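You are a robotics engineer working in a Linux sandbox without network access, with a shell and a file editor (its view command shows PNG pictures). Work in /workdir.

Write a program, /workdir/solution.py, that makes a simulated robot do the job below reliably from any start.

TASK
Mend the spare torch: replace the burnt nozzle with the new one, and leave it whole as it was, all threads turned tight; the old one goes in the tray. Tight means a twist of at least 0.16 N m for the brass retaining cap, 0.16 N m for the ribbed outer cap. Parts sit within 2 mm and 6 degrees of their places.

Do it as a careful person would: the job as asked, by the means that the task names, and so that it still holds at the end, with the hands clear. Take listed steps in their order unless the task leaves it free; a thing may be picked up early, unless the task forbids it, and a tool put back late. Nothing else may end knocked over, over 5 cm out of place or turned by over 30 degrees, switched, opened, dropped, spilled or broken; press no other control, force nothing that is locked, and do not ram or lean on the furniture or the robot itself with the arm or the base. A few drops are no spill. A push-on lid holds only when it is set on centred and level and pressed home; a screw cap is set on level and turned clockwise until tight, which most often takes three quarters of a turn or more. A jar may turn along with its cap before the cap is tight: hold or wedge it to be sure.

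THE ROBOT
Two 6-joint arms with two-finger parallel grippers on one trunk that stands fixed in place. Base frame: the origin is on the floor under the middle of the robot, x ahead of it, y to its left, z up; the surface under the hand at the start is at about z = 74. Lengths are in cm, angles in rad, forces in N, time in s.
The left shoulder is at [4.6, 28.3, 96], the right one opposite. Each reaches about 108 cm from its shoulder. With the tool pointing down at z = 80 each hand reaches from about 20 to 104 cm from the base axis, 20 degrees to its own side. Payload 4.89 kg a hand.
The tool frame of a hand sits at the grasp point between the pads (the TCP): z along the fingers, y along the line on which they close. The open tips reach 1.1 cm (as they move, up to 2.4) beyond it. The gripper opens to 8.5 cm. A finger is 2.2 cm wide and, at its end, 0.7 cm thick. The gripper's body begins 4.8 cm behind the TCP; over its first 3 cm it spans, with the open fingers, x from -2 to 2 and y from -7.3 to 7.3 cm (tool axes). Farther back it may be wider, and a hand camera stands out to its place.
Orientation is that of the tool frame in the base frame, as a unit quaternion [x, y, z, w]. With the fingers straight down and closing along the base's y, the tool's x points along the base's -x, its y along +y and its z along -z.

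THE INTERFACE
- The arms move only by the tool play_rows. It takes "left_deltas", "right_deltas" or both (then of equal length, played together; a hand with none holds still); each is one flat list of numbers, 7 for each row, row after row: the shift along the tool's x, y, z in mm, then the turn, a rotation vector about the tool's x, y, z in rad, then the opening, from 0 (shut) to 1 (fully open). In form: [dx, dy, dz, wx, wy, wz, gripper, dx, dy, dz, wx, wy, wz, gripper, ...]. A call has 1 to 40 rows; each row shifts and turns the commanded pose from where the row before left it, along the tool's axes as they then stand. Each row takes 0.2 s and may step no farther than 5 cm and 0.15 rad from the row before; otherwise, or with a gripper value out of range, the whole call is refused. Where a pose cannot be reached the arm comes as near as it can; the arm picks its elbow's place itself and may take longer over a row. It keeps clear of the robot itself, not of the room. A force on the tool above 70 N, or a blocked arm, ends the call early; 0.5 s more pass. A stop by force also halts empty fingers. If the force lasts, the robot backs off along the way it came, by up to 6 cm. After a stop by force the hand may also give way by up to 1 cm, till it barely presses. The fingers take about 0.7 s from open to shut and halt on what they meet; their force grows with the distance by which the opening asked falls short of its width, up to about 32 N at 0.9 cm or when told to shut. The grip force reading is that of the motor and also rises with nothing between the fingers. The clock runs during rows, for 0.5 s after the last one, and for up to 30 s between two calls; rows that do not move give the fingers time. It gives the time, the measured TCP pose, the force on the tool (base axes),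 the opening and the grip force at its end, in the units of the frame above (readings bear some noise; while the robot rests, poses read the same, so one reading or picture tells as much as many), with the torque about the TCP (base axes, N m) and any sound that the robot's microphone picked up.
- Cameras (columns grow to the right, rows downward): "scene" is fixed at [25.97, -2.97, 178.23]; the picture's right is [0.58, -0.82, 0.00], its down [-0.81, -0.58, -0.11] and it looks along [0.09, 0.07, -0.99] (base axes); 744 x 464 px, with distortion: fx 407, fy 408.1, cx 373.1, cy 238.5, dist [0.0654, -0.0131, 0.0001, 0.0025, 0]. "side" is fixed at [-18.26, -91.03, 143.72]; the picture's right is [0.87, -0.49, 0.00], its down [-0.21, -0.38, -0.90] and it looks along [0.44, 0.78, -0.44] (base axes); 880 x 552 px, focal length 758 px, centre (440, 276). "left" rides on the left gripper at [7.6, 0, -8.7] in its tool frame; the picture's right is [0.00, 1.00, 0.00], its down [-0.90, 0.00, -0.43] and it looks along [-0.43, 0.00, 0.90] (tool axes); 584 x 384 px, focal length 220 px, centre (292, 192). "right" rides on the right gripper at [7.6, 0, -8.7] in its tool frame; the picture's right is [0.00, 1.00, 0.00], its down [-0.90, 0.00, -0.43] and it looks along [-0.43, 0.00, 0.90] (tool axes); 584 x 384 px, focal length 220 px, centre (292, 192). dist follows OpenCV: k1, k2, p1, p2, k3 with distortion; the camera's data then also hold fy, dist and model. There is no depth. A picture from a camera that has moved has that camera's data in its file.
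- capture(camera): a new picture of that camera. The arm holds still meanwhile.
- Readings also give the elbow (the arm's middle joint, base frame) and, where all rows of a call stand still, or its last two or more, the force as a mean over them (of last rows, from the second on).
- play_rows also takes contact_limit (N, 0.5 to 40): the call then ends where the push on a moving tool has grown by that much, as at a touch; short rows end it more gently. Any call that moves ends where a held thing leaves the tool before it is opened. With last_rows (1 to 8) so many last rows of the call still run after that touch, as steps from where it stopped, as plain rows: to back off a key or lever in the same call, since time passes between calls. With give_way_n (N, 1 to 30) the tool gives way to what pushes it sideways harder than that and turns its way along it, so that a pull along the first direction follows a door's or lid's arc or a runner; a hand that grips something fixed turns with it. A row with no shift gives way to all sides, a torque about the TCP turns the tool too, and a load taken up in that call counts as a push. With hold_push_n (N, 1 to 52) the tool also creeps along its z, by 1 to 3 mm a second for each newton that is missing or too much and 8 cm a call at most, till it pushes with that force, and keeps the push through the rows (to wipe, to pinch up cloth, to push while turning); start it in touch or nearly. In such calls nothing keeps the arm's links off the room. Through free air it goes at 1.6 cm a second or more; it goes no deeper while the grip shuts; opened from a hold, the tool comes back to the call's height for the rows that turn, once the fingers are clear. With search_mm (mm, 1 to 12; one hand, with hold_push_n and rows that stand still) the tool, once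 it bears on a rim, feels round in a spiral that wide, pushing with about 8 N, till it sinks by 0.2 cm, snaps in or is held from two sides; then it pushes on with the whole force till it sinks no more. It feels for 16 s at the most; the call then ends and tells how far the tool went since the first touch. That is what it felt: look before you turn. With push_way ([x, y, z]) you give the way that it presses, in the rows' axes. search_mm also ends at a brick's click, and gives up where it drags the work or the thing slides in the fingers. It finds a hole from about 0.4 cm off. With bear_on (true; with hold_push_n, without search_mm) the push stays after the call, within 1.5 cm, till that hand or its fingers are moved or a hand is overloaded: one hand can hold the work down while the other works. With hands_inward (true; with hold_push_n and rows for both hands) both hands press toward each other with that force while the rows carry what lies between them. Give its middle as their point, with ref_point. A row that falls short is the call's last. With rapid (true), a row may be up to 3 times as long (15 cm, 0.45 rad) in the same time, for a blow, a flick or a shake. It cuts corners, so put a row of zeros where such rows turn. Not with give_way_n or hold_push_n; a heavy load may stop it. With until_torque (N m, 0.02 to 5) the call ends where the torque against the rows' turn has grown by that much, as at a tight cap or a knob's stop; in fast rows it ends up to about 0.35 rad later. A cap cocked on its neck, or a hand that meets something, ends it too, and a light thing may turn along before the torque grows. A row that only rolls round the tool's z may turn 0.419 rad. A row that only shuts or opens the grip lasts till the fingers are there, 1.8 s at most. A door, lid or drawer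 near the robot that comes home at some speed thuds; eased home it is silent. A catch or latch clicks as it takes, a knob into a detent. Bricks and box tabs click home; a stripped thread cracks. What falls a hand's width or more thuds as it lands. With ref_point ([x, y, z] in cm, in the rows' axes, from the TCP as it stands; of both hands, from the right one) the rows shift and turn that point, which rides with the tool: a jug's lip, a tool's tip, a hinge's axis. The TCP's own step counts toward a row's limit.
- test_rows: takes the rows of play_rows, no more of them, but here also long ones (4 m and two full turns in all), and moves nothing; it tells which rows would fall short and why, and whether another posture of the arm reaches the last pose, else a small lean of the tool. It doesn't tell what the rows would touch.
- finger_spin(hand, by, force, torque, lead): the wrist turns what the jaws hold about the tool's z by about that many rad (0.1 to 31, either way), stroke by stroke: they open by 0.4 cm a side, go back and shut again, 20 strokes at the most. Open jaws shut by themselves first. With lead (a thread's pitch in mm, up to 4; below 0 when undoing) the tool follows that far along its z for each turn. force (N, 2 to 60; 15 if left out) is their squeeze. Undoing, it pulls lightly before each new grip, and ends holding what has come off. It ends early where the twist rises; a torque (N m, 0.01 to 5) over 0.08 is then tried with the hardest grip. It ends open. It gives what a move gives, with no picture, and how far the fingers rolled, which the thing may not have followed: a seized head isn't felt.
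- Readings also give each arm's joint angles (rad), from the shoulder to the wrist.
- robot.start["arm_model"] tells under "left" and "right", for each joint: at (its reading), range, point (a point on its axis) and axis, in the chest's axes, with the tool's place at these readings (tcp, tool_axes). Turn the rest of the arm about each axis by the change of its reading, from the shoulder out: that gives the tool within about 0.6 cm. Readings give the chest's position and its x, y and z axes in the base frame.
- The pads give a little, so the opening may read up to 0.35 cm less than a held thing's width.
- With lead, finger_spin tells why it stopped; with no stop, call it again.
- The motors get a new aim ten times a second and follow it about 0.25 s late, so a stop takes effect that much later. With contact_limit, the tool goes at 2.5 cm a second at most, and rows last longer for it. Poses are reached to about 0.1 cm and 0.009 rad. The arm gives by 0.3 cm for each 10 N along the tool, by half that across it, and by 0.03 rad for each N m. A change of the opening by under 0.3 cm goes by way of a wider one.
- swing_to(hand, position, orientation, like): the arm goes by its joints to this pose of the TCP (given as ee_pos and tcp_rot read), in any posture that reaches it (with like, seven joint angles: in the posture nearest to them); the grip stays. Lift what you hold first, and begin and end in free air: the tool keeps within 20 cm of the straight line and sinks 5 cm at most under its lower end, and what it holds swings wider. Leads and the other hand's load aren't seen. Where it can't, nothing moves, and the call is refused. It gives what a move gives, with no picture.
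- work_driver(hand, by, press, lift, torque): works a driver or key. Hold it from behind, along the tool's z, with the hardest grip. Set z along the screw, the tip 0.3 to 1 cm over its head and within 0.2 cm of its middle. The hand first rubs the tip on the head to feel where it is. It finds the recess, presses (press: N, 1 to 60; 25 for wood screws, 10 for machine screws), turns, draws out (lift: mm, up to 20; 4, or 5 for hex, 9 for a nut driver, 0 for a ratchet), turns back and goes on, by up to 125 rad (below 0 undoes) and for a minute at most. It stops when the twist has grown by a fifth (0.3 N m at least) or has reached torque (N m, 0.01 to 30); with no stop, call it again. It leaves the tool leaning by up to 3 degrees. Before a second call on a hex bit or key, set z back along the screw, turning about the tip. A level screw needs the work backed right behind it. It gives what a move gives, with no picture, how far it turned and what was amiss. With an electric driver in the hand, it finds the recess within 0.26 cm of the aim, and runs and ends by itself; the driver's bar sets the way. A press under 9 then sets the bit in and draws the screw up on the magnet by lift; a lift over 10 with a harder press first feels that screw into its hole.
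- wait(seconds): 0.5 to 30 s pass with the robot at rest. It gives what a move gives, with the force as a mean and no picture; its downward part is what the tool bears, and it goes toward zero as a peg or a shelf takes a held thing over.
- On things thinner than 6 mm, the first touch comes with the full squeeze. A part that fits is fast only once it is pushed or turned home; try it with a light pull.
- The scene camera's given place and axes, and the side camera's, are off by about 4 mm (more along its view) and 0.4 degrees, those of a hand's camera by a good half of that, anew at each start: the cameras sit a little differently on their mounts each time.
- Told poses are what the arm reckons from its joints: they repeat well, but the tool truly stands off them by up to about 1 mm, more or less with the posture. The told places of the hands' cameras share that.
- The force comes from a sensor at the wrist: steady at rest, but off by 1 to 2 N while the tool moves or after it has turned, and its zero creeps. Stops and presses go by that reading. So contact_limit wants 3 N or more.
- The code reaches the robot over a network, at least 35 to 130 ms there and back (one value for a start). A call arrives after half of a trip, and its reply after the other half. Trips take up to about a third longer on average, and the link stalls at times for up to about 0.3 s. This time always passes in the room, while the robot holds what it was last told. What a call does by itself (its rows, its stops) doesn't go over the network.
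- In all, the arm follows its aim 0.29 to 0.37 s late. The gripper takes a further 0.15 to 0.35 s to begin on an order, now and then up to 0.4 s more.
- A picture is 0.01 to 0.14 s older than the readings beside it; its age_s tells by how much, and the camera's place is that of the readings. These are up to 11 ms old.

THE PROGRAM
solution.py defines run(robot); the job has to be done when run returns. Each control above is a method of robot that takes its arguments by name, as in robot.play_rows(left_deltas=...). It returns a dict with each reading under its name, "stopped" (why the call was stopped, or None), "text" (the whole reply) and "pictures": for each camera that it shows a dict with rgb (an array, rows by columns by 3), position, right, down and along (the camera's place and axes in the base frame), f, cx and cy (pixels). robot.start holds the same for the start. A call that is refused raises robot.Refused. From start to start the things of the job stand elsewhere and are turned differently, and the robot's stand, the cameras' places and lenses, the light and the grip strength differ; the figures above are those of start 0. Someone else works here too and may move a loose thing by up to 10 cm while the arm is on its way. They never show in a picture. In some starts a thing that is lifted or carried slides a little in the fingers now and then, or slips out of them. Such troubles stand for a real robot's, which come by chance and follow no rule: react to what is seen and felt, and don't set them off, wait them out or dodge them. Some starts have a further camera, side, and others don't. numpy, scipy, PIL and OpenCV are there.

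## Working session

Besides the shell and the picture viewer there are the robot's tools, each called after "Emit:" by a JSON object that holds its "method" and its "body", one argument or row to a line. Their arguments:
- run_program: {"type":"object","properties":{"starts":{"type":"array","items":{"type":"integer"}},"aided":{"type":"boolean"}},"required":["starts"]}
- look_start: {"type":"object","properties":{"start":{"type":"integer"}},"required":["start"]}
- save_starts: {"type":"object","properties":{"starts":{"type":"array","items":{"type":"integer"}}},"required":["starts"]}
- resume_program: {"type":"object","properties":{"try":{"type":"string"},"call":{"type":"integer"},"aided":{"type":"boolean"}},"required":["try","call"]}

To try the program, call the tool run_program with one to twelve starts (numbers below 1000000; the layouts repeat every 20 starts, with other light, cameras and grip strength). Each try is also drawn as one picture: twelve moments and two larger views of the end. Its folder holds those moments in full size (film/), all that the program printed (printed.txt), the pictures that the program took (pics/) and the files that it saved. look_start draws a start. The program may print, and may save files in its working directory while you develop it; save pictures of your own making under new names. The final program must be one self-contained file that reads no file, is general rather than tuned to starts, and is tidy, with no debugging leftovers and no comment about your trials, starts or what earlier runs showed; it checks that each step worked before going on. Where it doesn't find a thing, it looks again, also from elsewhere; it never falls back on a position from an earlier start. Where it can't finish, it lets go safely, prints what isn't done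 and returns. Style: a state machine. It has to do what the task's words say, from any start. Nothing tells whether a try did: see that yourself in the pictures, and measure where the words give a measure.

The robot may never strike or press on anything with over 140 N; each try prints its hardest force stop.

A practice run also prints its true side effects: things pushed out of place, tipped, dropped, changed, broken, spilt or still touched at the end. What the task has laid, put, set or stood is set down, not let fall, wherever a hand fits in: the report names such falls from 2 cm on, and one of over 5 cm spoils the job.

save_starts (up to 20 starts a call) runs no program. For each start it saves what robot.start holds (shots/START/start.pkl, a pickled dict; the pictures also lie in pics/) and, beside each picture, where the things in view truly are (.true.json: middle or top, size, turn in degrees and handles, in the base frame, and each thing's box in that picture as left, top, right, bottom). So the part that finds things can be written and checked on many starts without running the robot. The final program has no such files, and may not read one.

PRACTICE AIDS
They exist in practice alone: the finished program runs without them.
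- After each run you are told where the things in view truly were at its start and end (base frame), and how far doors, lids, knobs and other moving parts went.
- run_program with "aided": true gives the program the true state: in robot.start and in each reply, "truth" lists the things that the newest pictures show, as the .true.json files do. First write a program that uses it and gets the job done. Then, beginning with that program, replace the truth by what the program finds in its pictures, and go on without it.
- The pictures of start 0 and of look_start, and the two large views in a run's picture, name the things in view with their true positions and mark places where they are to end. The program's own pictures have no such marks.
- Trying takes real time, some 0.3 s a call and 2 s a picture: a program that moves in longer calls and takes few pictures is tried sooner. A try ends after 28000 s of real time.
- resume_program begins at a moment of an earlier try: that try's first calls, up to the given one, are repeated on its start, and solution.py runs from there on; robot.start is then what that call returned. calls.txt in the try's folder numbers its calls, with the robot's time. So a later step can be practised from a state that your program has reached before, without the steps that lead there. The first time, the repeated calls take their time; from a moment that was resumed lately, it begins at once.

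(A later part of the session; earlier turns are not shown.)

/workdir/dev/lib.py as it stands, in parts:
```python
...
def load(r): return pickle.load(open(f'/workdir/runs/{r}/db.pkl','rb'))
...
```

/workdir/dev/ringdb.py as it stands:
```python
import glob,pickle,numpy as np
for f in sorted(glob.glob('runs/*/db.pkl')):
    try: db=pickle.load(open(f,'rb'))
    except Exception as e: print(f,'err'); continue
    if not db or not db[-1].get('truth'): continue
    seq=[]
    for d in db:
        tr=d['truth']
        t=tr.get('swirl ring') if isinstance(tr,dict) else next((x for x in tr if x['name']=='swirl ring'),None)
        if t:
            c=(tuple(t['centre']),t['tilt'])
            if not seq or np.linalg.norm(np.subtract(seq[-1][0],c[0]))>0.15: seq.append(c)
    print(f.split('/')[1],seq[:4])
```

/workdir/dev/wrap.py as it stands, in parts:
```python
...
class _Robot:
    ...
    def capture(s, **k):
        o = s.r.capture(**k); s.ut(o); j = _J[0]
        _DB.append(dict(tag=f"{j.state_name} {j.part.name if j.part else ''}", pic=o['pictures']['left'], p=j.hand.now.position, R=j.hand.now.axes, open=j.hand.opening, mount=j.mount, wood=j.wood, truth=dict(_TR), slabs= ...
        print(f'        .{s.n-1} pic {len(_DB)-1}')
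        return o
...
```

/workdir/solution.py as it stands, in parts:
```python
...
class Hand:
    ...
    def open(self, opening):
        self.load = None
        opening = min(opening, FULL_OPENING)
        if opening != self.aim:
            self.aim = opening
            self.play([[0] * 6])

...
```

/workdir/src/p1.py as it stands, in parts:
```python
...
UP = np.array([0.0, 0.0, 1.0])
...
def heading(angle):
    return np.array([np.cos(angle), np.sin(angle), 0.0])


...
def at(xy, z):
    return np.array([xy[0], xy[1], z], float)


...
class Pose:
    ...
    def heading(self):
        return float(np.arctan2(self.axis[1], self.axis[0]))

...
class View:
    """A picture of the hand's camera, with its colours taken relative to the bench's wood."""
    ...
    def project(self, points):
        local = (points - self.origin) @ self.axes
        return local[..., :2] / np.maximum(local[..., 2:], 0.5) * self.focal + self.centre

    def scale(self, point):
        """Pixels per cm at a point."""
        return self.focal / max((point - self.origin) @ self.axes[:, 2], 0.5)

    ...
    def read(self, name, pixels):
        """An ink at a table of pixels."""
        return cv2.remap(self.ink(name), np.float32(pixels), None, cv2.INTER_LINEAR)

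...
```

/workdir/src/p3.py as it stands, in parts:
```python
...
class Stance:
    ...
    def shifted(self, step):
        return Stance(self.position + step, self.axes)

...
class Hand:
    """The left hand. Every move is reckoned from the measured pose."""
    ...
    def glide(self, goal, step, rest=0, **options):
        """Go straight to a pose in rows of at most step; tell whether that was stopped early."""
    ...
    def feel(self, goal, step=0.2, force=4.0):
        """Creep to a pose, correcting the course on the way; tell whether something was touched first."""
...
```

View /workdir/pics/m1.png

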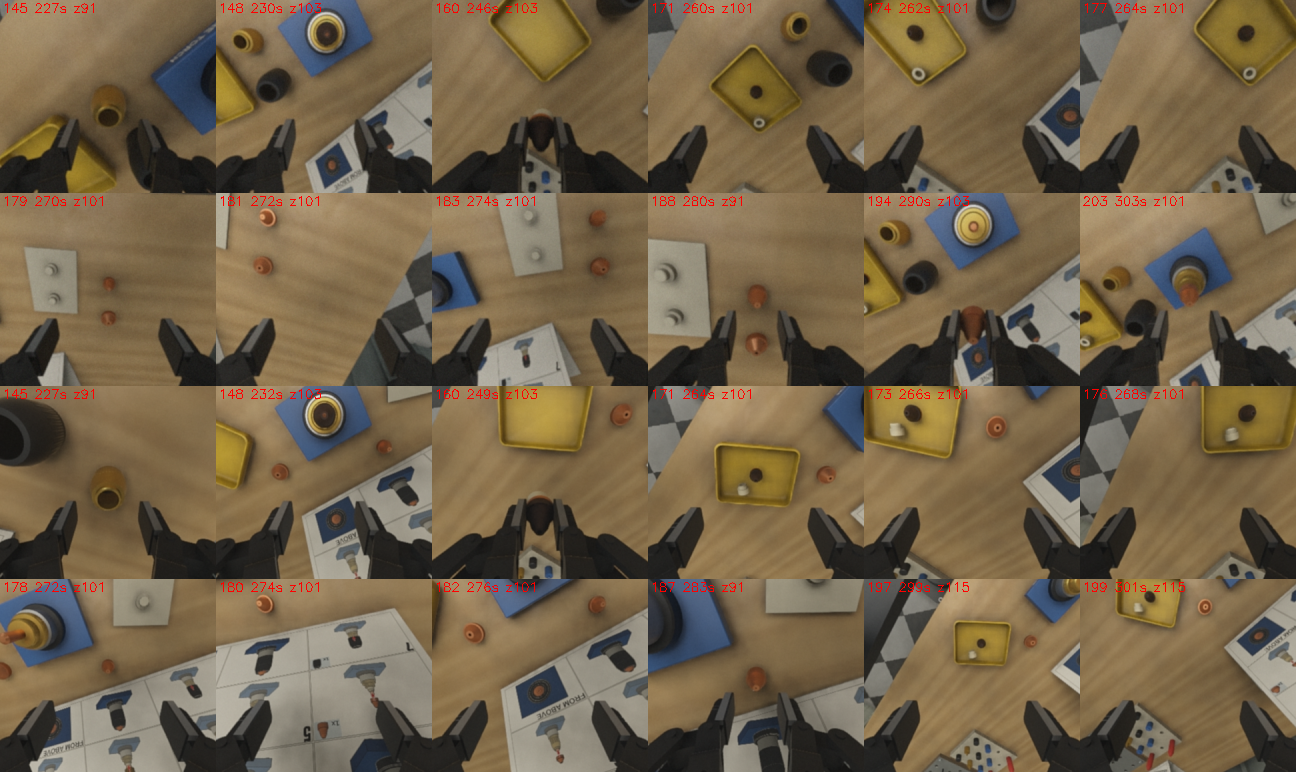

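```bash
cd /workdir && for r in 016_start11 017_start13 020_start113 021_start211 022_start201 024_start1011; do echo "== $r"; grep "^BURNT" runs/$r/solution.py; awk '/def take_off/,/def put_aside/' runs/$r/solution.py | md5sum; done; diff <(awk '/def take_off/,/def put_aside/' runs/020_start113/solution.py) <(awk '/def take_off/,/def put_aside/' solution.py); awk '/^== take_off \[burnt/,/^== find/' runs/021_start211/printed.txt | cut -c1-230
python - <<'E'
import cv2,numpy as np,glob
ims=[]
for r,n in (('024_start1011',160),('024_start1015',160),('024_start1013',164),('024_start1017',None)):
    caps=[(int(l.split()[0]),float(l.split()[1])) for l in open(f'runs/{r}/calls.txt') if 'capture' in l]
    fs=sorted(f for f in glob.glob(f'runs/{r}/pics/*_left.png') if '/000_' not in f)
    k=[c[0] for c in caps].index(n) if n else 29
    im=cv2.imread(fs[k])[170:290,232:352]; ims.append(cv2.resize(im,(320,320),interpolation=cv2.INTER_CUBIC))
cv2.imwrite('pics/m1.png',np.hstack(ims))
E
```

```text
== 016_start11
BURNT = Part("burnt nozzle", "burnt", NOZZLE_SHAPE, 1.15, 0.17, 10.2, 12.6, 1.92)
5b6a641cf99e6a2cea7473c21052d1d3  -
== 017_start13
BURNT = Part("burnt nozzle", "burnt", NOZZLE_SHAPE, 1.15, 0.17, 10.2, 12.6, 1.92)
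45ffb6c9cb21a7f6d9c5f2b4822d3557  -
== 020_start113
BURNT = Part("burnt nozzle", "burnt", NOZZLE_SHAPE, 1.15, 0.17, 10.2, 12.6, 1.92)
45ffb6c9cb21a7f6d9c5f2b4822d3557  -
== 021_start211
BURNT = Part("burnt nozzle", "burnt", NOZZLE_SHAPE, 1.15, 0.17, 10.2, 12.6, 1.92)
45ffb6c9cb21a7f6d9c5f2b4822d3557  -
== 022_start201
BURNT = Part("burnt nozzle", "burnt", NOZZLE_SHAPE, 1.15, 0.17, 10.2, 12.6, 1.92)
b8bcb4335f989111f8dd03bd2e730733  -
== 024_start1011
BURNT = Part("burnt nozzle", "burnt", NOZZLE_SHAPE, 1.15, 0.17, 10.2, 12.6, 1.92)
b8bcb4335f989111f8dd03bd2e730733  -
5c5,6
<         if not self.straddle(-ROLL_LIMIT if screwed else 0, part.width + PLAY):
---
>         side = (0, 1.6, 0.8, -0.8)[(self.visits[State.TAKE_OFF] - 1) % 4]  # each new attempt grips from another side
>         if not self.straddle(-ROLL_LIMIT if screwed else side, part.width + PLAY):
12c13
<             self.regrip(0)
---
>             self.regrip(side)
== take_off [burnt nozzle] t=612.8 call 408
        .409 t615.9 n8  p[54.27 -4.28 94.03] b[-0.  0.] q7 -0.01 op 8.53 F[ 1.5 -0.3 -0.4] Mz 0.01   
        .410 pic 95
    find_slab torch n=1 [47.86 -0.01 76.29 -0.  ] 0.94
        .411 t617.9 n1  p[54.26 -4.29 94.02] b[-0.    0.01] q7 -0.00 op 3.72 F[ 1.4 -0.3 -0.6] Mz 0.02 part [48.   0.  85.8] t0  
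        .412 t619.2 n3  p[47.83 -0.12 93.93] b[-0. -0.] q7 0.01 op 3.72 F[ 2.  -0.4 -0.6] Mz 0.03 part [48.   0.  85.8] t0  
        .413 t620.3 n2  p[47.88 -0.05 90.89] b[ 0.01 -0.  ] q7 0.00 op 3.72 F[ 1.4 -0.2 -0.5] Mz 0.01 part [48.   0.  85.8] t0  
        .414 t622.0 n5 {'con': 6.0} p[47.87 -0.01 88.8 ] b[-0. -0.] q7 -0.01 op 3.72 F[ 0.2 -0.2  0. ] Mz 0.01 part [48.   0.  85.8] t0  
        .415 t623.6 n5 {'con': 6.0} p[47.86 -0.13 86.68] b[-0.  0.] q7 0.00 op 3.72 F[0.2 0.5 0.1] Mz 0.0 part [48.   0.  85.8] t0  
        .416 t624.9 n1  p[47.88 -0.12 86.69] b[-0.  0.] q7 0.00 op 2.39 F[0.5 0.5 0.1] Mz -0.01 part [47.9 -0.1 85.8] t2  
        .417 t627.0 n7 {'con': 8.0} p[47.87 -0.08 87.65] b[-0.    0.01] q7 0.00 op 2.39 F[ 0.2 -0.2 -0.4] Mz -0.01 part [47.9 -0.1 86.8] t2 inhand [-0.09  0.   -0.15]  
        .418 t628.2 n3  p[47.86 -0.05 89.4 ] b[-0. -0.] q7 0.01 op 2.39 F[ 0.3  0.1 -0.2] Mz 0.0 part [47.9 -0.1 88.6] t2 inhand [-0.12 -0.02 -0.2 ]  
        .419 t629.5 n3  p[47.87 -0.06 93.89] b[-0. -0.] q7 0.01 op 2.39 F[ 0.4 -0.1 -0.4] Mz 0.0 part [47.9 -0.1 93. ] t2 inhand [-0.11 -0.02 -0.11]  
== put_in_tray [burnt nozzle] t=629.5 call 419
        .421 t632.1 n9  p[ 49.16 -30.16  93.85] b[ 0.01 -0.01] q7 -0.00 op 2.39 F[ 1.   0.  -1.1] Mz 0.01 part [ 49.2 -30.2  93. ] t2 inhand [-0.12  0.01 -0.15]  
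        .422 pic 96
    find_slab tray n=1 [ 44.56 -24.39  76.69  -0.09] 0.9
        .424 t633.6 n3  p[ 44.6  -24.35  93.91] b[-0.  0.] q7 -0.01 op 2.39 F[ 1.2 -0.2 -0.8] Mz 0.01 part [ 44.7 -24.4  93.1] t2 inhand [-0.16  0.05 -0.19]  
        .425 t635.5 n6  p[ 44.68 -24.5   80.29] b[-0.  0.] q7 0.00 op 2.39 F[ 0.8  0.1 -0.6] Mz 0.0 part [ 44.7 -24.5  79.5] t2 inhand [-0.07  0.02 -0.21]  
        .426 t637.7 n7 {'con': 4.0} p[ 44.61 -24.4   77.61] b[-0. -0.] q7 0.00 op 2.39 F[ 0.1  0.2 -0.2] Mz -0.01 part [ 44.7 -24.4  76.8] t2 inhand [-0.12  0.07 -0.19]  
        .427 t639.6 n7 {'con': 4.0} p[ 44.62 -24.43  76.83] b[-0.   -0.01] q7 -0.01 op 2.39 F[-0.1 -0.1  0. ] Mz 0.02 part [ 44.7 -24.5  76. ] t0 inhand [-0.17  0.01 -0.17] STOP row 7 (left hand): the force on the tool changed by 
        .428 t640.9 n1  p[ 44.62 -24.43  76.84] b[-0.   -0.01] q7 -0.01 op 3.69 F[ 0.1  0.2 -0.1] Mz 0.02 part [ 44.7 -24.5  76. ] t0  
        .429 t642.3 n4  p[ 44.63 -24.43  82.4 ] b[-0.   -0.01] q7 -0.01 op 3.69 F[ 0.3  0.4 -0.5] Mz 0.0 part [ 44.7 -24.5  76. ] t0  
== find [burnt nozzle] t=642.3 call 429
```

View /workdir/pics/m1.png

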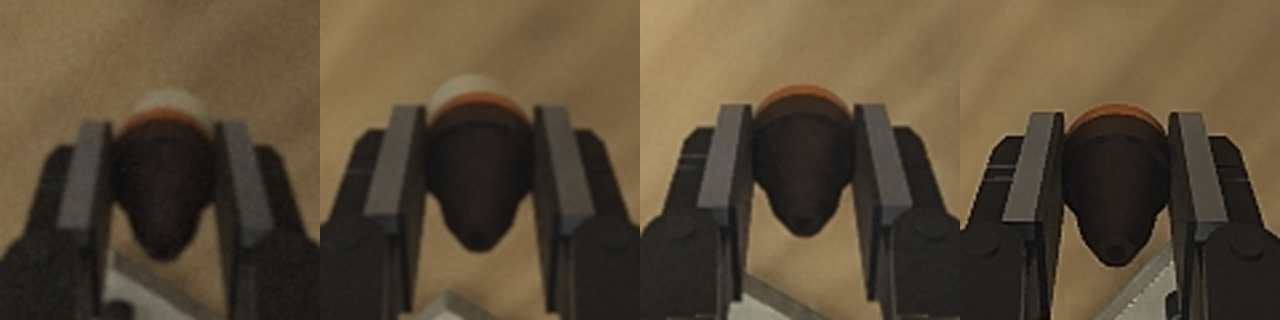

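```bash
cd /workdir && python dev/ringdb.py | awk '{if($0 ~ /84\.[01]\), [0-9])\]$/) {c++; s=s" "$1} else print} END{print c, "with ring on torch:", s}'; ls shots | head -30; grep -l "swirl" -r shots | head -3; python - <<'E'
import pickle
db=pickle.load(open('/workdir/runs/021_start211/db.pkl','rb'))
tr=db[-1]['truth']
for n in ('swirl ring','torch electrode','burnt nozzle','spare torch head','nozzle peg board'): print(tr.get(n))
print(list(tr))
E
```

```text
011_start2 []
014_start1 []
014_start16 []
014_start3 []
014_start4 []
014_start6 []
017_start4 []
020_start100 []
020_start107 []
020_start118 []
021_start201 []
022_start212 []
52 with ring on torch:  011_start14 011_start5 011_start9 015_start14 015_start2 015_start4 015_start9 016_start0 016_start1 016_start10 016_start11 016_start14 016_start3 016_start4 016_start5 016_start6 016_start7 016_start8 016_start9 017_start12 017_start13 017_start15 017_start17 017_start18 017_start19 017_start2 017_start5 017_start7 019_start21 019_start22 019_start24 019_start4 020_start102 020_start105 020_start108 020_start110 020_start112 020_start113 020_start115 020_start117 020_start119 021_start202 021_start203 021_start204 021_start206 021_start207 021_start209 021_start211 021_start214 021_start216 022_start201 022_start204
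0
1
10
11
12
13
14
15
16
17
18
19
2
3
4
5
6
7
8
9
{'name': 'swirl ring', 'centre': [48.0, -0.1, 84.1], 'size': [2.1, 2.1, 1.7], 'yaw': -86.0, 'tilt': 0, 'foot_top_z': [83.2, 84.9]}
{'name': 'torch electrode', 'centre': [48.0, 0.0, 84.9], 'size': [1.1, 1.1, 3.3], 'yaw': -94.0, 'tilt': 0, 'foot_top_z': [83.2, 86.5]}
{'name': 'burnt nozzle', 'centre': [44.7, -24.5, 76.0], 'size': [2.4, 2.4, 3.2], 'yaw': -107.0, 'tilt': 0, 'foot_top_z': [74.4, 77.6]}
{'name': 'spare torch head', 'centre': [48.0, 0.0, 79.6], 'size': [12.4, 10.0, 11.2], 'yaw': -90.0, 'tilt': 0, 'foot_top_z': [74.0, 85.2]}
{'name': 'nozzle peg board', 'centre': [43.2, 19.5, 75.0], 'size': [9.0, 13.0, 2.1], 'yaw': -91.0, 'tilt': 0, 'foot_top_z': [74.0, 76.1]}
['new nozzle', 'torch shield', 'ribbed outer cap', 'tip tray', 'nozzle peg board', 'torch leaflet', 'tray', 'spare torch head', 'black rest button', 'blue heel post', 'burnt nozzle', 'torch electrode', 'brass retaining cap', 'brass locating pin', 'red guide post', 'post rack', 'swirl ring']
```

```bash
cd /workdir && cp solution.py dev/final_024.py && mkdir -p src_024 && cp src/*.py src_024/ && wc -l src/*.py && cat > dev/xh.py <<'E'

np.set_printoptions(precision=2, suppress=True, linewidth=220)
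def mk(robot):
    hand = Hand(robot); hand.aim = hand.opening
    def show(tag):
        o = robot.capture(camera="left"); tr = {t['name']: t for t in o.get('truth', [])}
        print(f"{tag:12s} t{o.get('t')} p{hand.now.position} op {hand.opening} F{o.get('left_ft_force')}", *[f"| {n.split()[-1]} {tr[n]['centre']} t{tr[n]['tilt']} y{tr[n]['yaw']:.0f}" for n in ('burnt nozzle', 'swirl ring', 'torch electrode') if n in tr], flush=True)
        return tr
    return hand, show
E
cat > dev/x.sh <<'E'
#!/bin/bash
cd /workdir; cat src/p1.py src/p2.py src/p3.py src/p4.py dev/xh.py - > solution.py
E
chmod +x dev/x.sh; dev/x.sh <<'E'
def run(robot):
    hand, show = mk(robot)
    show('start'); hand.open(0); show('grasp'); seat = hand.now
    for dz in (0.5, 1.0, 1.5):
        hand.feel(seat.shifted(dz*UP), 0.15, 8.0); show(f'up {dz}')
    for k in range(12):
        o = robot.wait(seconds=1.0 if k < 8 else 10); show('wait')
E
sed -n 146,162p runs/024_start1011/calls.txt | tr '\n' ';'
```

```text
  429 src/p1.py
  139 src/p2.py
  216 src/p3.py
  661 src/p4.py
 1445 total
146 228.5 s play_rows;147 230.2 s play_rows;148 230.3 s capture;149 231.7 s play_rows;150 233.0 s play_rows;151 234.1 s play_rows;152 235.7 s play_rows;153 237.4 s play_rows;154 238.9 s play_rows;155 240.9 s play_rows;156 242.2 s play_rows;157 243.4 s play_rows;158 243.5 s test_rows;159 246.0 s play_rows;160 246.1 s capture;161 246.3 s test_rows;162 247.6 s play_rows;
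```

Emit:
{"method": "resume_program", "body": {
  "try": "024_start1011",
  "call": 153,
  "aided": true
}}

```text
start 1011: the program ran to its end; ended at 300 s after 33 calls; force stops 0; side effects: tip burnt is still touched; picture: runs/025_start1011/film.png
truly, at the start (base frame, cm): new nozzle middle [42.8, 29.8, 75.6], turned -126.0 degrees; torch shield middle [48.0, 0.0, 86.9], turned -90.0 degrees; ribbed outer cap middle [48.0, 0.0, 83.9], turned -90.0 degrees; tip tray top [44.7, -23.9, 74.4], turned -98.0 degrees; nozzle peg board middle [43.2, 19.1, 75.0], turned -93.0 degrees; spare torch head middle [48.0, 0.0, 79.6], turned -90.0 degrees; torch leaflet middle [76.1, 1.5, 87.3], turned -75.0 degrees; tray middle [44.7, -23.9, 75.4], turned -98.0 degrees
truly, at the end (base frame, cm): swirl ring middle [48.0, 0.0, 84.1], turned -90.0 degrees; new nozzle middle [42.8, 29.8, 75.6], turned -126.0 degrees; torch shield middle [50.8, 30.0, 75.1], turned -56.0 degrees; brass retaining cap middle [42.0, -11.9, 76.2], turned -59.0 degrees; ribbed outer cap middle [50.4, -12.7, 77.2], turned -55.0 degrees; burnt nozzle middle [48.0, -0.1, 87.3], turned -90.0 degrees; tip tray top [44.7, -23.9, 74.4], turned -98.0 degrees; spare torch head middle [48.0, 0.0, 79.6], turned -90.0 degrees; nozzle peg board middle [43.2, 19.1, 75.0], turned -93.0 degrees; tray middle [44.7, -23.9, 75.4], turned -98.0 degrees; torch leaflet middle [76.1, 1.5, 87.3], turned -75.0 degrees
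start        tNone p[47.88 -0.08 86.82] op 3.73 FNone | nozzle [48.0, 0.0, 85.8] t0 y-90 | ring [48.0, 0.0, 84.1] t0 y-90
grasp        tNone p[47.88 -0.08 86.83] op 2.39 FNone | nozzle [48.0, -0.1, 85.8] t0 y-90 | ring [48.0, 0.0, 84.1] t0 y-90
up 0.5       tNone p[47.86 -0.07 87.28] op 2.39 FNone | nozzle [47.9, -0.1, 86.2] t0 y-90 | ring [48.0, 0.0, 84.1] t0 y-90
up 1.0       tNone p[47.88 -0.08 87.85] op 2.39 FNone | nozzle [47.9, -0.1, 86.8] t0 y-90 | ring [48.0, 0.0, 84.1] t0 y-90
up 1.5       tNone p[47.92 -0.15 88.37] op 2.39 FNone | nozzle [48.0, -0.2, 87.3] t0 y-90 | ring [48.0, 0.0, 84.1] t0 y-90
wait         tNone p[47.92 -0.15 88.37] op 2.39 FNone | nozzle [48.0, -0.1, 87.3] t0 y-90 | ring [48.0, 0.0, 84.1] t0 y-90
wait         tNone p[47.92 -0.15 88.37] op 2.39 FNone | nozzle [48.0, -0.1, 87.3] t0 y-90 | ring [48.0, 0.0, 84.1] t0 y-90
wait         tNone p[47.92 -0.15 88.37] op 2.39 FNone | nozzle [48.0, -0.1, 87.3] t0 y-90 | ring [48.0, 0.0, 84.1] t0 y-90
wait         tNone p[47.92 -0.15 88.37] op 2.39 FNone | nozzle [48.0, -0.1, 87.3] t0 y-90 | ring [48.0, 0.0, 84.1] t0 y-90
wait         tNone p[47.92 -0.15 88.37] op 2.39 FNone | nozzle [48.0, -0.1, 87.3] t0 y-90 | ring [48.0, 0.0, 84.1] t0 y-90
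wait         tNone p[47.92 -0.15 88.37] op 2.39 FNone | nozzle [48.0, -0.1, 87.3] t0 y-90 | ring [48.0, 0.0, 84.1] t0 y-90
wait         tNone p[47.92 -0.15 88.37] op 2.39 FNone | nozzle [48.0, -0.1, 87.3] t0 y-90 | ring [48.0, 0.0, 84.1] t0 y-90
wait         tNone p[47.92 -0.15 88.37] op 2.39 FNone | nozzle [48.0, -0.1, 87.3] t0 y-90 | ring [48.0, 0.0, 84.1] t0 y-90
wait         tNone p[47.92 -0.15 88.37] op 2.39 FNone | nozzle [48.0, -0.1, 87.3] t0 y-90 | ring [48.0, 0.0, 84.1] t0 y-90
wait         tNone p[47.92 -0.15 88.37] op 2.39 FNone | nozzle [48.0, -0.1, 87.3] t0 y-90 | ring [48.0, 0.0, 84.1] t0 y-90
wait         tNone p[47.92 -0.15 88.37] op 2.39 FNone | nozzle [48.0, -0.1, 87.3] t0 y-90 | ring [48.0, 0.0, 84.1] t0 y-90
wait         tNone p[47.92 -0.15 88.37] op 2.39 FNone | nozzle [48.0, -0.1, 87.3] t0 y-90 | ring [48.0, 0.0, 84.1] t0 y-90
```

```bash
cd /workdir && dev/x.sh <<'E'
def run(robot):
    hand, show = mk(robot); hand.aim = 0
    print(robot.start['text'][:900])
    show('start')
    for k in range(8):
        o = robot.wait(seconds=2.0 if k < 6 else 20); show('wait')
E
```

```text
(no output)
```

Emit:
{"method": "resume_program", "body": {
  "try": "024_start1011",
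  "call": 155,
  "aided": true
}}

```text
start 1011: the program ran to its end; ended at 298 s after 17 calls; force stops 0; side effects: tip burnt is still touched; picture: runs/026_start1011/film.png
truly, at the start (base frame, cm): new nozzle middle [42.8, 29.8, 75.6], turned -126.0 degrees; torch shield middle [48.0, 0.0, 86.9], turned -90.0 degrees; ribbed outer cap middle [48.0, 0.0, 83.9], turned -90.0 degrees; tip tray top [44.7, -23.9, 74.4], turned -98.0 degrees; nozzle peg board middle [43.2, 19.1, 75.0], turned -93.0 degrees; spare torch head middle [48.0, 0.0, 79.6], turned -90.0 degrees; torch leaflet middle [76.1, 1.5, 87.3], turned -75.0 degrees; tray middle [44.7, -23.9, 75.4], turned -98.0 degrees
truly, at the end (base frame, cm): swirl ring middle [48.0, 0.0, 84.9], turned -89.0 degrees; new nozzle middle [42.8, 29.8, 75.6], turned -126.0 degrees; torch shield middle [50.8, 30.0, 75.1], turned -56.0 degrees; brass retaining cap middle [42.0, -11.9, 76.2], turned -59.0 degrees; ribbed outer cap middle [50.4, -12.7, 77.2], turned -55.0 degrees; burnt nozzle middle [47.9, -0.1, 86.8], turned -90.0 degrees; tip tray top [44.7, -23.9, 74.4], turned -98.0 degrees; spare torch head middle [48.0, 0.0, 79.6], turned -90.0 degrees; nozzle peg board middle [43.2, 19.1, 75.0], turned -93.0 degrees; tray middle [44.7, -23.9, 75.4], turned -98.0 degrees; torch leaflet middle [76.1, 1.5, 87.3], turned -75.0 degrees
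t: 240.9
left_ee_pos: [47.86, -0.07, 87.78]
left_tcp_rot: [0.277, 0.961, 0.003, 0.0]
left_ft_force: [0.7, 0.2, -1.4]
left_moment: [-0.04, 0.12, -0.03]
left_opening: 2.39
left_finger_force: 43.8
left_joint angles: [0.562, 0.393, 0.0, 1.812, 2.204, 1.576, 0.0]
left_elbow: [19.38, 32.7, 135.29]
right_ee_pos: [49.99, -45.01, 135.08]
right_tcp_rot: [0.0, 1.0, 0.0, 0.0]
right_ft_force: [0.4, 0.1, 0.8]
right_moment: [-0.01, 0.06, 0.0]
right_opening: 8.51
right_finger_force: 0.1
right_joint angles: [-0.377, -0.03, 0.0, 1.04, 1.012, 1.571, -0.377]
right_elbow: [5.09, -40.9, 138.48]
left joints allow a turn about the tool's z of: [2.967, -2.967]
chest position: [-0.01, 0.0, 96.01]
chest axes: [[1.0, 0.0, 0.0], [0.0, 1.0, 0.0], [0.0, 0.0, 1.0]]
start        tNone p[47.86 -0.07 87.78] op 2.39 FNone | nozzle [47.9, -0.1, 86.8] t0 y-90 | ring [48.0, 0.0, 85.0] t0 y-90
wait         tNone p[47.86 -0.07 87.78] op 2.39 FNone | nozzle [47.9, -0.1, 86.8] t0 y-90 | ring [48.0, 0.0, 85.0] t1 y-90
wait         tNone p[47.86 -0.07 87.78] op 2.39 FNone | nozzle [47.9, -0.1, 86.8] t0 y-90 | ring [48.0, 0.0, 84.9] t4 y-89
wait         tNone p[47.86 -0.07 87.78] op 2.39 FNone | nozzle [47.9, -0.1, 86.8] t0 y-90 | ring [48.0, 0.0, 84.9] t4 y-89
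wait         tNone p[47.86 -0.07 87.78] op 2.39 FNone | nozzle [47.9, -0.1, 86.8] t0 y-90 | ring [48.0, 0.0, 84.9] t4 y-89
wait         tNone p[47.86 -0.07 87.78] op 2.39 FNone | nozzle [47.9, -0.1, 86.8] t0 y-90 | ring [48.0, 0.0, 84.9] t4 y-89
wait         tNone p[47.86 -0.07 87.78] op 2.39 FNone | nozzle [47.9, -0.1, 86.8] t0 y-90 | ring [48.0, 0.0, 84.9] t4 y-89
wait         tNone p[47.86 -0.07 87.78] op 2.39 FNone | nozzle [47.9, -0.1, 86.8] t0 y-90 | ring [48.0, 0.0, 84.9] t4 y-89
wait         tNone p[47.86 -0.07 87.78] op 2.39 FNone | nozzle [47.9, -0.1, 86.8] t0 y-90 | ring [48.0, 0.0, 84.9] t4 y-89
```

```bash
cd /workdir && dev/x.sh <<'E'
def run(robot):
    hand, show = mk(robot); seat = hand.now
    def tr():
        return {t['name']: t for t in robot.capture(camera="left")['truth']}
    rng = np.random.default_rng(1)
    for k in range(24):
        off = np.r_[rng.uniform(-0.08, 0.08, 2), 0] * (k > 3) + np.array([0.05, 0.05, 0]) * (k > 13)
        if k: hand.glide(seat.shifted(off), 0.2)
        hand.open(0); g = hand.now
        hand.feel(g.shifted(UP), 0.15, 8.0)
        t = tr(); r = t.get('swirl ring'); n = t['burnt nozzle']
        print(k, g.position, hand.now.position, 'noz', n['centre'], n['tilt'], n['yaw'], 'ring', r and (r['centre'], r['tilt'], r['yaw']), flush=True)
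        hand.feel(g.shifted(-0.1 * UP), 0.15, 4.0); hand.open(3.7)
E
```

```text
(no output)
```

Emit:
{"method": "resume_program", "body": {
  "try": "024_start1011",
  "call": 153,
  "aided": true
}}

```text
start 1011: the program ran to its end; ended at 439 s after 157 calls; force stops 0; side effects: none; picture: runs/027_start1011/film.png
truly, at the start (base frame, cm): new nozzle middle [42.8, 29.8, 75.6], turned -126.0 degrees; torch shield middle [48.0, 0.0, 86.9], turned -90.0 degrees; ribbed outer cap middle [48.0, 0.0, 83.9], turned -90.0 degrees; tip tray top [44.7, -23.9, 74.4], turned -98.0 degrees; nozzle peg board middle [43.2, 19.1, 75.0], turned -93.0 degrees; spare torch head middle [48.0, 0.0, 79.6], turned -90.0 degrees; torch leaflet middle [76.1, 1.5, 87.3], turned -75.0 degrees; tray middle [44.7, -23.9, 75.4], turned -98.0 degrees
truly, at the end (base frame, cm): swirl ring middle [48.0, 0.0, 84.1], turned -90.0 degrees; new nozzle middle [42.8, 29.8, 75.6], turned -126.0 degrees; torch shield middle [50.8, 30.0, 75.1], turned -56.0 degrees; brass retaining cap middle [42.0, -11.9, 76.2], turned -59.0 degrees; ribbed outer cap middle [50.4, -12.7, 77.2], turned -55.0 degrees; burnt nozzle middle [48.0, -0.1, 85.8], turned -89.0 degrees; tip tray top [44.7, -23.9, 74.4], turned -98.0 degrees; spare torch head middle [48.0, 0.0, 79.6], turned -90.0 degrees; nozzle peg board middle [43.2, 19.1, 75.0], turned -93.0 degrees; tray middle [44.7, -23.9, 75.4], turned -98.0 degrees; torch leaflet middle [76.1, 1.5, 87.3], turned -75.0 degrees
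7.87 -0.07 86.86] [47.85 -0.07 87.74] noz [48.0, -0.1, 86.7] 1 -89.0 ring ([48.0, 0.0, 84.1], 0, -90.0)
2 [47.89 -0.06 86.76] [47.96 -0.15 87.77] noz [48.0, -0.2, 86.8] 1 -90.0 ring ([48.0, -0.1, 84.1], 0, -90.0)
3 [47.87 -0.04 86.86] [47.85 -0.02 87.8 ] noz [47.9, 0.0, 86.7] 0 -89.0 ring ([48.0, -0.1, 84.1], 0, -89.0)
4 [47.89 -0.13 86.87] [47.94 -0.2  87.78] noz [48.0, -0.1, 86.7] 2 -89.0 ring ([48.0, -0.1, 84.5], 3, -89.0)
5 [47.9  -0.1  86.79] [47.87 -0.09 87.82] noz [48.0, -0.1, 86.9] 2 -88.0 ring ([47.9, -0.1, 84.1], 0, -88.0)
6 [47.86 -0.02 86.88] [47.83 -0.01 87.82] noz [48.0, 0.0, 86.7] 0 -89.0 ring ([48.0, -0.1, 84.1], 0, -88.0)
7 [47.82 -0.07 86.79] [47.8  -0.08 87.77] noz [48.0, -0.1, 86.8] 2 -89.0 ring ([48.0, -0.1, 84.1], 0, -88.0)
8 [47.87 -0.1  86.81] [47.81 -0.09 87.77] noz [47.9, -0.1, 86.8] 1 -89.0 ring ([48.0, -0.1, 84.1], 0, -88.0)
9 [47.84 -0.09 86.83] [47.88 -0.12 87.77] noz [48.0, -0.1, 86.8] 2 -90.0 ring ([48.0, 0.0, 84.1], 0, -91.0)
10 [47.93 -0.14 86.92] [47.89 -0.12 87.82] noz [47.9, -0.1, 86.8] 2 -90.0 ring ([48.0, 0.0, 84.1], 0, -90.0)
11 [47.88 -0.08 86.83] [47.86 -0.07 87.86] noz [48.0, -0.1, 86.9] 1 -91.0 ring ([48.0, -0.1, 84.1], 0, -91.0)
12 [47.9  -0.05 86.81] [47.94 -0.09 87.78] noz [48.0, -0.1, 86.8] 1 -91.0 ring ([48.0, -0.1, 84.1], 0, -91.0)
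13 [47.89 -0.03 86.84] [47.88 -0.08 87.76] noz [48.0, -0.1, 86.7] 1 -90.0 ring ([48.0, -0.1, 84.1], 0, -91.0)
14 [47.94  0.08 86.82] [47.9   0.08 87.79] noz [48.0, 0.1, 86.8] 0 -90.0 ring ([48.0, 0.0, 84.1], 0, -91.0)
15 [47.91 -0.05 86.85] [47.97 -0.05 87.82] noz [48.0, -0.1, 86.8] 0 -90.0 ring ([48.0, -0.1, 84.1], 0, -90.0)
16 [47.92  0.08 86.83] [47.98  0.01 87.76] noz [48.1, 0.0, 86.7] 0 -89.0 ring ([48.0, 0.0, 84.1], 0, -90.0)
17 [47.95  0.07 86.84] [47.92  0.1  87.82] noz [48.0, 0.0, 86.8] 0 -89.0 ring ([48.0, 0.0, 84.1], 0, -90.0)
18 [47.85  0.   86.83] [47.88 -0.04 87.82] noz [48.0, -0.1, 86.8] 0 -89.0 ring ([48.0, -0.1, 84.1], 0, -90.0)
19 [47.91 -0.1  86.84] [47.89 -0.09 87.79] noz [48.0, -0.1, 86.8] 1 -89.0 ring ([48.0, -0.1, 84.1], 0, -90.0)
20 [47.92  0.04 86.87] [47.92  0.06 87.83] noz [48.0, 0.0, 86.8] 0 -89.0 ring ([48.0, 0.0, 84.1], 0, -90.0)
21 [47.9  -0.08 86.82] [47.9  -0.09 87.75] noz [47.9, -0.1, 86.7] 0 -89.0 ring ([48.0, -0.1, 84.1], 0, -90.0)
22 [48.02 -0.04 86.82] [48.   -0.02 87.79] noz [48.0, 0.0, 86.8] 0 -89.0 ring ([48.0, 0.0, 84.1], 0, -89.0)
23 [47.93 -0.09 86.84] [47.99 -0.04 87.82] noz [48.0, 0.0, 86.8] 1 -89.0 ring ([48.0, 0.0, 84.1], 0, -89.0)
```

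```bash
cd /workdir && head -2 runs/027_start1011/printed.txt; python - <<'E'
import cv2,numpy as np,glob
def crop(f,box=(150,290,222,362)): 
    im=cv2.imread(f)[box[0]:box[1],box[2]:box[3]]; return cv2.resize(im,(320,320),interpolation=cv2.INTER_CUBIC)
a=sorted(glob.glob('runs/026_start1011/pics/*_left.png')); b=sorted(glob.glob('runs/027_start1011/pics/*_left.png')); c=sorted(glob.glob('runs/025_start1011/pics/*_left.png'))
print(a[:3],b[:3])
r1=[crop(f) for f in (a[1],a[-1],b[3],c[-1])]
def cap(r,n):
    caps=[int(l.split()[0]) for l in open(f'runs/{r}/calls.txt') if 'capture' in l]
    return sorted(f for f in glob.glob(f'runs/{r}/pics/*_left.png') if '/000_' not in f)[caps.index(n)]
r2=[crop(cap('024_start1015',173),(75,135,150,210)),crop(cap('024_start1015',176),(83,143,328,388)),crop(cap('024_start1011',174),(120,180,180,240)),crop(cap('024_start1013',189),(200,300,215,315))]
cv2.imwrite('pics/m1.png',np.vstack([np.hstack(r1),np.hstack(r2)]))
E
```

```text
0 [47.88 -0.08 86.83] [47.86 -0.06 87.81] noz [47.9, -0.1, 86.8] 0 -90.0 ring ([48.0, 0.0, 85.0], 0, -90.0)
1 [47.87 -0.07 86.86] [47.85 -0.07 87.74] noz [48.0, -0.1, 86.7] 1 -89.0 ring ([48.0, 0.0, 84.1], 0, -90.0)
['runs/026_start1011/pics/188_left.png', 'runs/026_start1011/pics/190_left.png', 'runs/026_start1011/pics/192_left.png'] ['runs/027_start1011/pics/188_left.png', 'runs/027_start1011/pics/196_left.png', 'runs/027_start1011/pics/202_left.png']
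```

View /workdir/pics/m1.png

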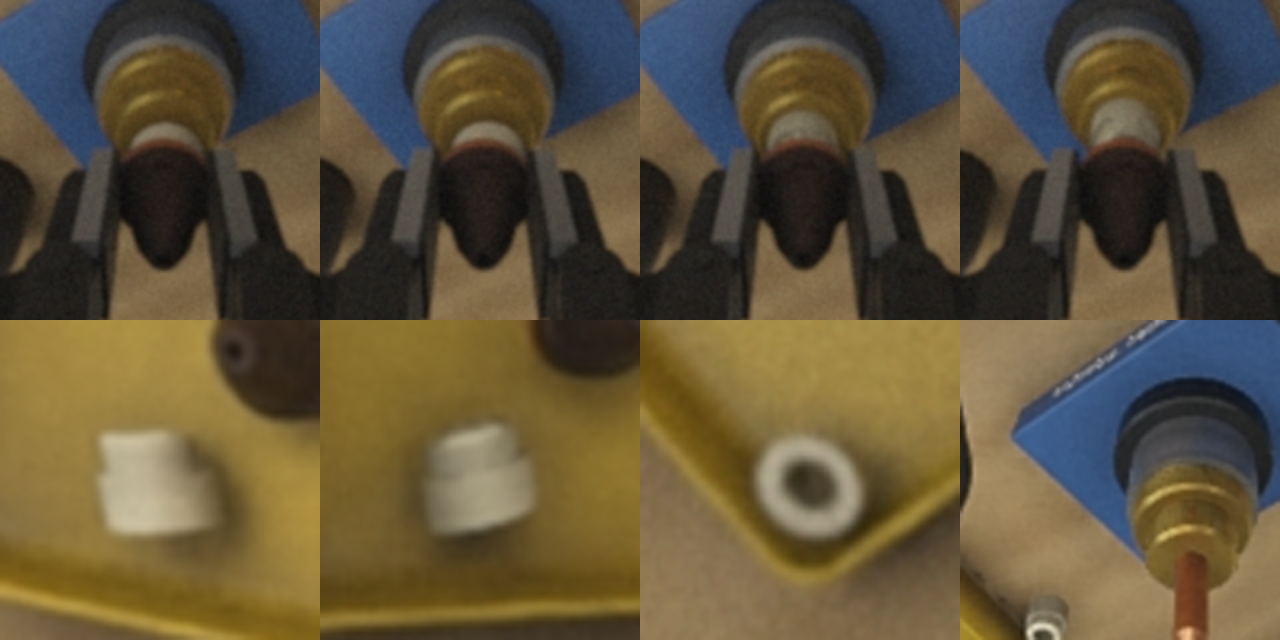

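```bash
cd /workdir && cat dev/base.py | head -20; cat > dev/r1.py <<'E'
import glob,pickle,sys,types
m=types.ModuleType('sol'); sys.modules['sol']=m
exec(''.join(open(f'/workdir/src/p{k}.py').read() for k in (1,2,3,4)),m.__dict__); globals().update({k:v for k,v in m.__dict__.items() if not k.startswith('__')})
np.set_printoptions(precision=2,suppress=True,linewidth=200)
if __name__=='__main__':
  rows=[];ims=[]
  for f in sorted(glob.glob('runs/0[12]*/db.pkl')):
    if int(f[5:8])<16: continue
    db=pickle.load(open(f,'rb'))
    for d in db:
        if d['tag']=='settle new nozzle' and 'swirl ring' in d['truth']:
            v=View(d['pic'],d['open'],d['mount'],d['wood'])
            foot=at(d['p'],d['table']+9.2)
            fa=np.arctan2(*(v.origin-foot)[1::-1])
            def tone(r,hs):
                pts=np.array([[foot+r*heading(fa+a)+h*UP for a in (-.4,-.2,0,.2,.4)] for h in hs])
                return np.array([cv2.remap(np.float32(v.tone[...,k]),np.float32(v.project(pts)),None,cv2.INTER_LINEAR).mean(1) for k in range(3)]).T
            t=tone(1.05,np.arange(-0.2,0.8,0.1)); t=t[(t[:,0]+t[:,1]).argmin()]
            b=np.vstack([tone(r,[0]) for r in (1.3,1.4)]); b=b[(b[:,0]+b[:,1]).argmin()]
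            rows.append(np.r_[t,t[0]+t[1],b,b[0]+b[1]])
            x,y=np.int32(v.project(foot)); ims.append(cv2.resize(d['pic']['rgb'][y-28:y+22,x-25:x+25,::-1],(125,125),interpolation=cv2.INTER_CUBIC))
            break
  rows=np.array(rows); print(len(rows)); print(np.percentile(rows,[0,10,50,90,100],axis=0))
  while len(ims)%10: ims.append(0*ims[0])
  cv2.imwrite('pics/m1.png',np.vstack([np.hstack(ims[k:k+10]) for k in range(0,len(ims),10)]))
E
python dev/r1.py
```

```text
import numpy as np, cv2, pickle
from scipy.spatial.transform import Rotation as Rot
np.set_printoptions(precision=3, suppress=True, linewidth=200)
DOWN = np.array([[-1.,0,0],[0,1,0],[0,0,-1]])
def rz(a): return Rot.from_rotvec([0,0,a]).as_matrix()
def rv(v): return Rot.from_rotvec(v).as_matrix()
class Arm:
    def __init__(s, robot, name):
        s.r=robot; s.n=name; s.upd(robot.start); s.p=s.mp.copy(); s.R=s.mR.copy(); s.g=min(1,s.open/8.5)
    def upd(s,o):
        s.o=o; n=s.n
        s.mp=np.array(o[n+'_ee_pos']); s.mR=Rot.from_quat(o[n+'_tcp_rot']).as_matrix()
        s.F=np.array(o[n+'_ft_force']); s.M=np.array(o[n+'_moment']); s.open=o[n+'_opening']; s.ff=o[n+'_finger_force']; s.q=np.array(o[n+'_joint angles'])
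    def sync(s): s.p=s.mp.copy(); s.R=s.mR.copy()
    def rows(s,p,R,g,step=4.5,ast=0.14):
        w=Rot.from_matrix(s.R.T@R).as_rotvec()
        n=int(max(1,np.ceil(np.linalg.norm(p-s.p)/step),np.ceil(np.linalg.norm(w)/ast)))
        out=[];Rc=s.R.copy();d=(p-s.p)/n
        for i in range(n):
            out.append(list(Rc.T@d*10)+list(w/n)+[g]); Rc=Rc@rv(w/n)
23
[[-0.05 -0.1  -0.16 -0.15  0.03  0.31 -0.35  0.35]
 [-0.04 -0.1  -0.12 -0.14  0.04  0.32 -0.26  0.36]
 [-0.02 -0.07 -0.04 -0.1   0.04  0.34 -0.2   0.38]
 [-0.01 -0.06  0.02 -0.06  0.06  0.36 -0.15  0.41]
 [ 0.01 -0.01  0.05 -0.04  0.06  0.37 -0.11  0.42]]
```

View /workdir/pics/m1.png

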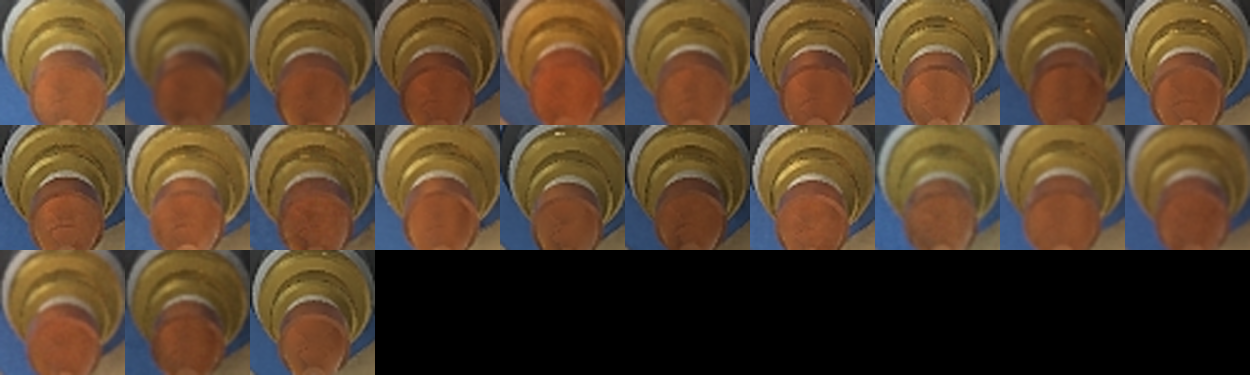

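```bash
cd /workdir && cat > dev/audit.py <<'E'
"""Crop of the picture taken over the freshly fitted new nozzle, for each run."""
import sys,glob,cv2,json,numpy as np
ims=[]
for r in sorted(sum((glob.glob(f'runs/{a}') for a in sys.argv[1:]),[])):
    fs=sorted(f for f in glob.glob(f'{r}/pics/*_left.png') if '/000_' not in f); js=[json.load(open(f[:-3]+'json')) for f in fs]
    def tcp(j):
        z=-0.43*np.array(j['down'])+0.9*np.array(j['along']); x=-0.9*np.array(j['down'])-0.43*np.array(j['along']); return j['position']-7.6*x+8.7*z
    T=np.array([tcp(j) for j in js]); k0=next(k for k in range(len(T)) if T[k,2]<88); ax=T[k0]
    ks=[k for k in range(k0+8,len(T)) if np.linalg.norm((T[k]-ax)[:2])<0.6 and abs(T[k,2]-92.3)<0.5]
    im=cv2.imread(fs[ks[-1]])[135:195,262:322]; im=cv2.resize(im,(128,128),interpolation=cv2.INTER_CUBIC)
    cv2.putText(im,r.split('start')[1],(2,14),0,0.5,(255,255,255),2); ims.append(im)
while len(ims)%10: ims.append(0*ims[0])
cv2.imwrite('pics/m1.png',np.vstack([np.hstack(ims[k:k+10]) for k in range(0,len(ims),10)]))
E
python dev/audit.py '023_*' '024_*'; cat runs/024_start1013/pics/$(ls runs/024_start1013/pics | grep left.json | tail -1); cat > dev/r2.py <<'E'
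import sys,json; sys.path.insert(0,'dev')
from r1 import *
def pic(r,n):
    caps=[int(l.split()[0]) for l in open(f'runs/{r}/calls.txt') if 'capture' in l]
    f=sorted(f for f in glob.glob(f'runs/{r}/pics/*_left.png') if '/000_' not in f)[caps.index(n)]
    j=json.load(open(f[:-3]+'json')); j['rgb']=cv2.imread(f)[...,::-1]; return j
if __name__=='__main__':
  for r,ns,c in (('024_start1013',(164,175,177,200),(43.4,-14,74.8)),('024_start1011',(171,174,177),(49.3,-28.4,75.2)),('024_start1015',(171,173,176,197,199),(36.9,-19.6,75.5))):
    wood=View(pic(r,3),8.5,np.zeros(6)).wood
    for n in ns:
        v=View(pic(r,n),8.5,np.zeros(6),wood); x,y=np.int32(v.project(np.array(c))); s=int(1.3*v.scale(np.array(c)))
        t=v.tone[y-s:y+s,x-s:x+s].reshape(-1,3); o=np.argsort(t[:,0]+t[:,1]); t=t[o]
        print(r,n,[t[int(q*len(t))] for q in (0.05,0.2,0.35,0.5)])
E
python dev/r2.py | sed 's/array//g; s/, dtype=float32//g'
```

```text
{"position": [30.68, -25.81, 100.77], "right": [0.8607, 0.5091, 0.001], "down": [0.4593, -0.7774, 0.4297], "along": [0.2195, -0.3695, -0.903], "f": 219.7, "cx": 292.0, "cy": 192.0, "age_s": 0.04}024_start1013 164 [([-0.11, -0.18,  0.14]), ([-0.1 , -0.17,  0.06]), ([-0.1 , -0.14, -0.22]), ([-0.09, -0.12, -0.37])]
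024_start1013 175 [([-0.11, -0.16,  0.24]), ([-0.09, -0.14,  0.08]), ([-0.09, -0.12, -0.07]), ([-0.07, -0.11,  0.1 ])]
024_start1013 177 [([-0.12, -0.19,  0.34]), ([-0.12, -0.16, -0.03]), ([-0.06, -0.19, -0.6 ]), ([-0.1 , -0.13, -0.25])]
024_start1013 200 [([-0.1 , -0.18,  0.31]), ([-0.11, -0.15,  0.27]), ([-0.09, -0.12, -0.64]), ([-0.08, -0.1 ,  0.02])]
024_start1011 171 [([-0.12, -0.13,  0.19]), ([-0.09, -0.13,  0.11]), ([-0.07, -0.1 , -0.04]), ([-0.05,  0.01, -0.14])]
024_start1011 174 [([-0.12, -0.16,  0.38]), ([-0.12, -0.14,  0.21]), ([-0.1 , -0.09, -0.06]), ([-0.06,  0.  ,  0.06])]
024_start1011 177 [([-0.12, -0.16,  0.26]), ([-0.09, -0.15, -0.21]), ([-0.09, -0.09, -0.45]), ([-0.05,  0.08, -0.13])]
024_start1015 171 [([-0.11, -0.14,  0.13]), ([-0.1 , -0.13,  0.21]), ([-0.08, -0.1 , -0.23]), ([-0.06, -0.04, -0.03])]
024_start1015 173 [([-0.13, -0.17,  0.45]), ([-0.12, -0.16,  0.42]), ([-0.11, -0.12,  0.41]), ([-0.07, -0.06,  0.15])]
024_start1015 176 [([-0.13, -0.16,  0.38]), ([-0.13, -0.16,  0.31]), ([-0.11, -0.16,  0.24]), ([-0.1 , -0.13, -0.01])]
024_start1015 197 [([-0.11, -0.15,  0.26]), ([-0.1 , -0.14,  0.23]), ([-0.09, -0.1 ,  0.11]), ([-0.06, -0.04,  0.04])]
024_start1015 199 [([-0.12, -0.17,  0.45]), ([-0.11, -0.15,  0.41]), ([-0.09, -0.12,  0.25]), ([-0.07, -0.05,  0.06])]
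```

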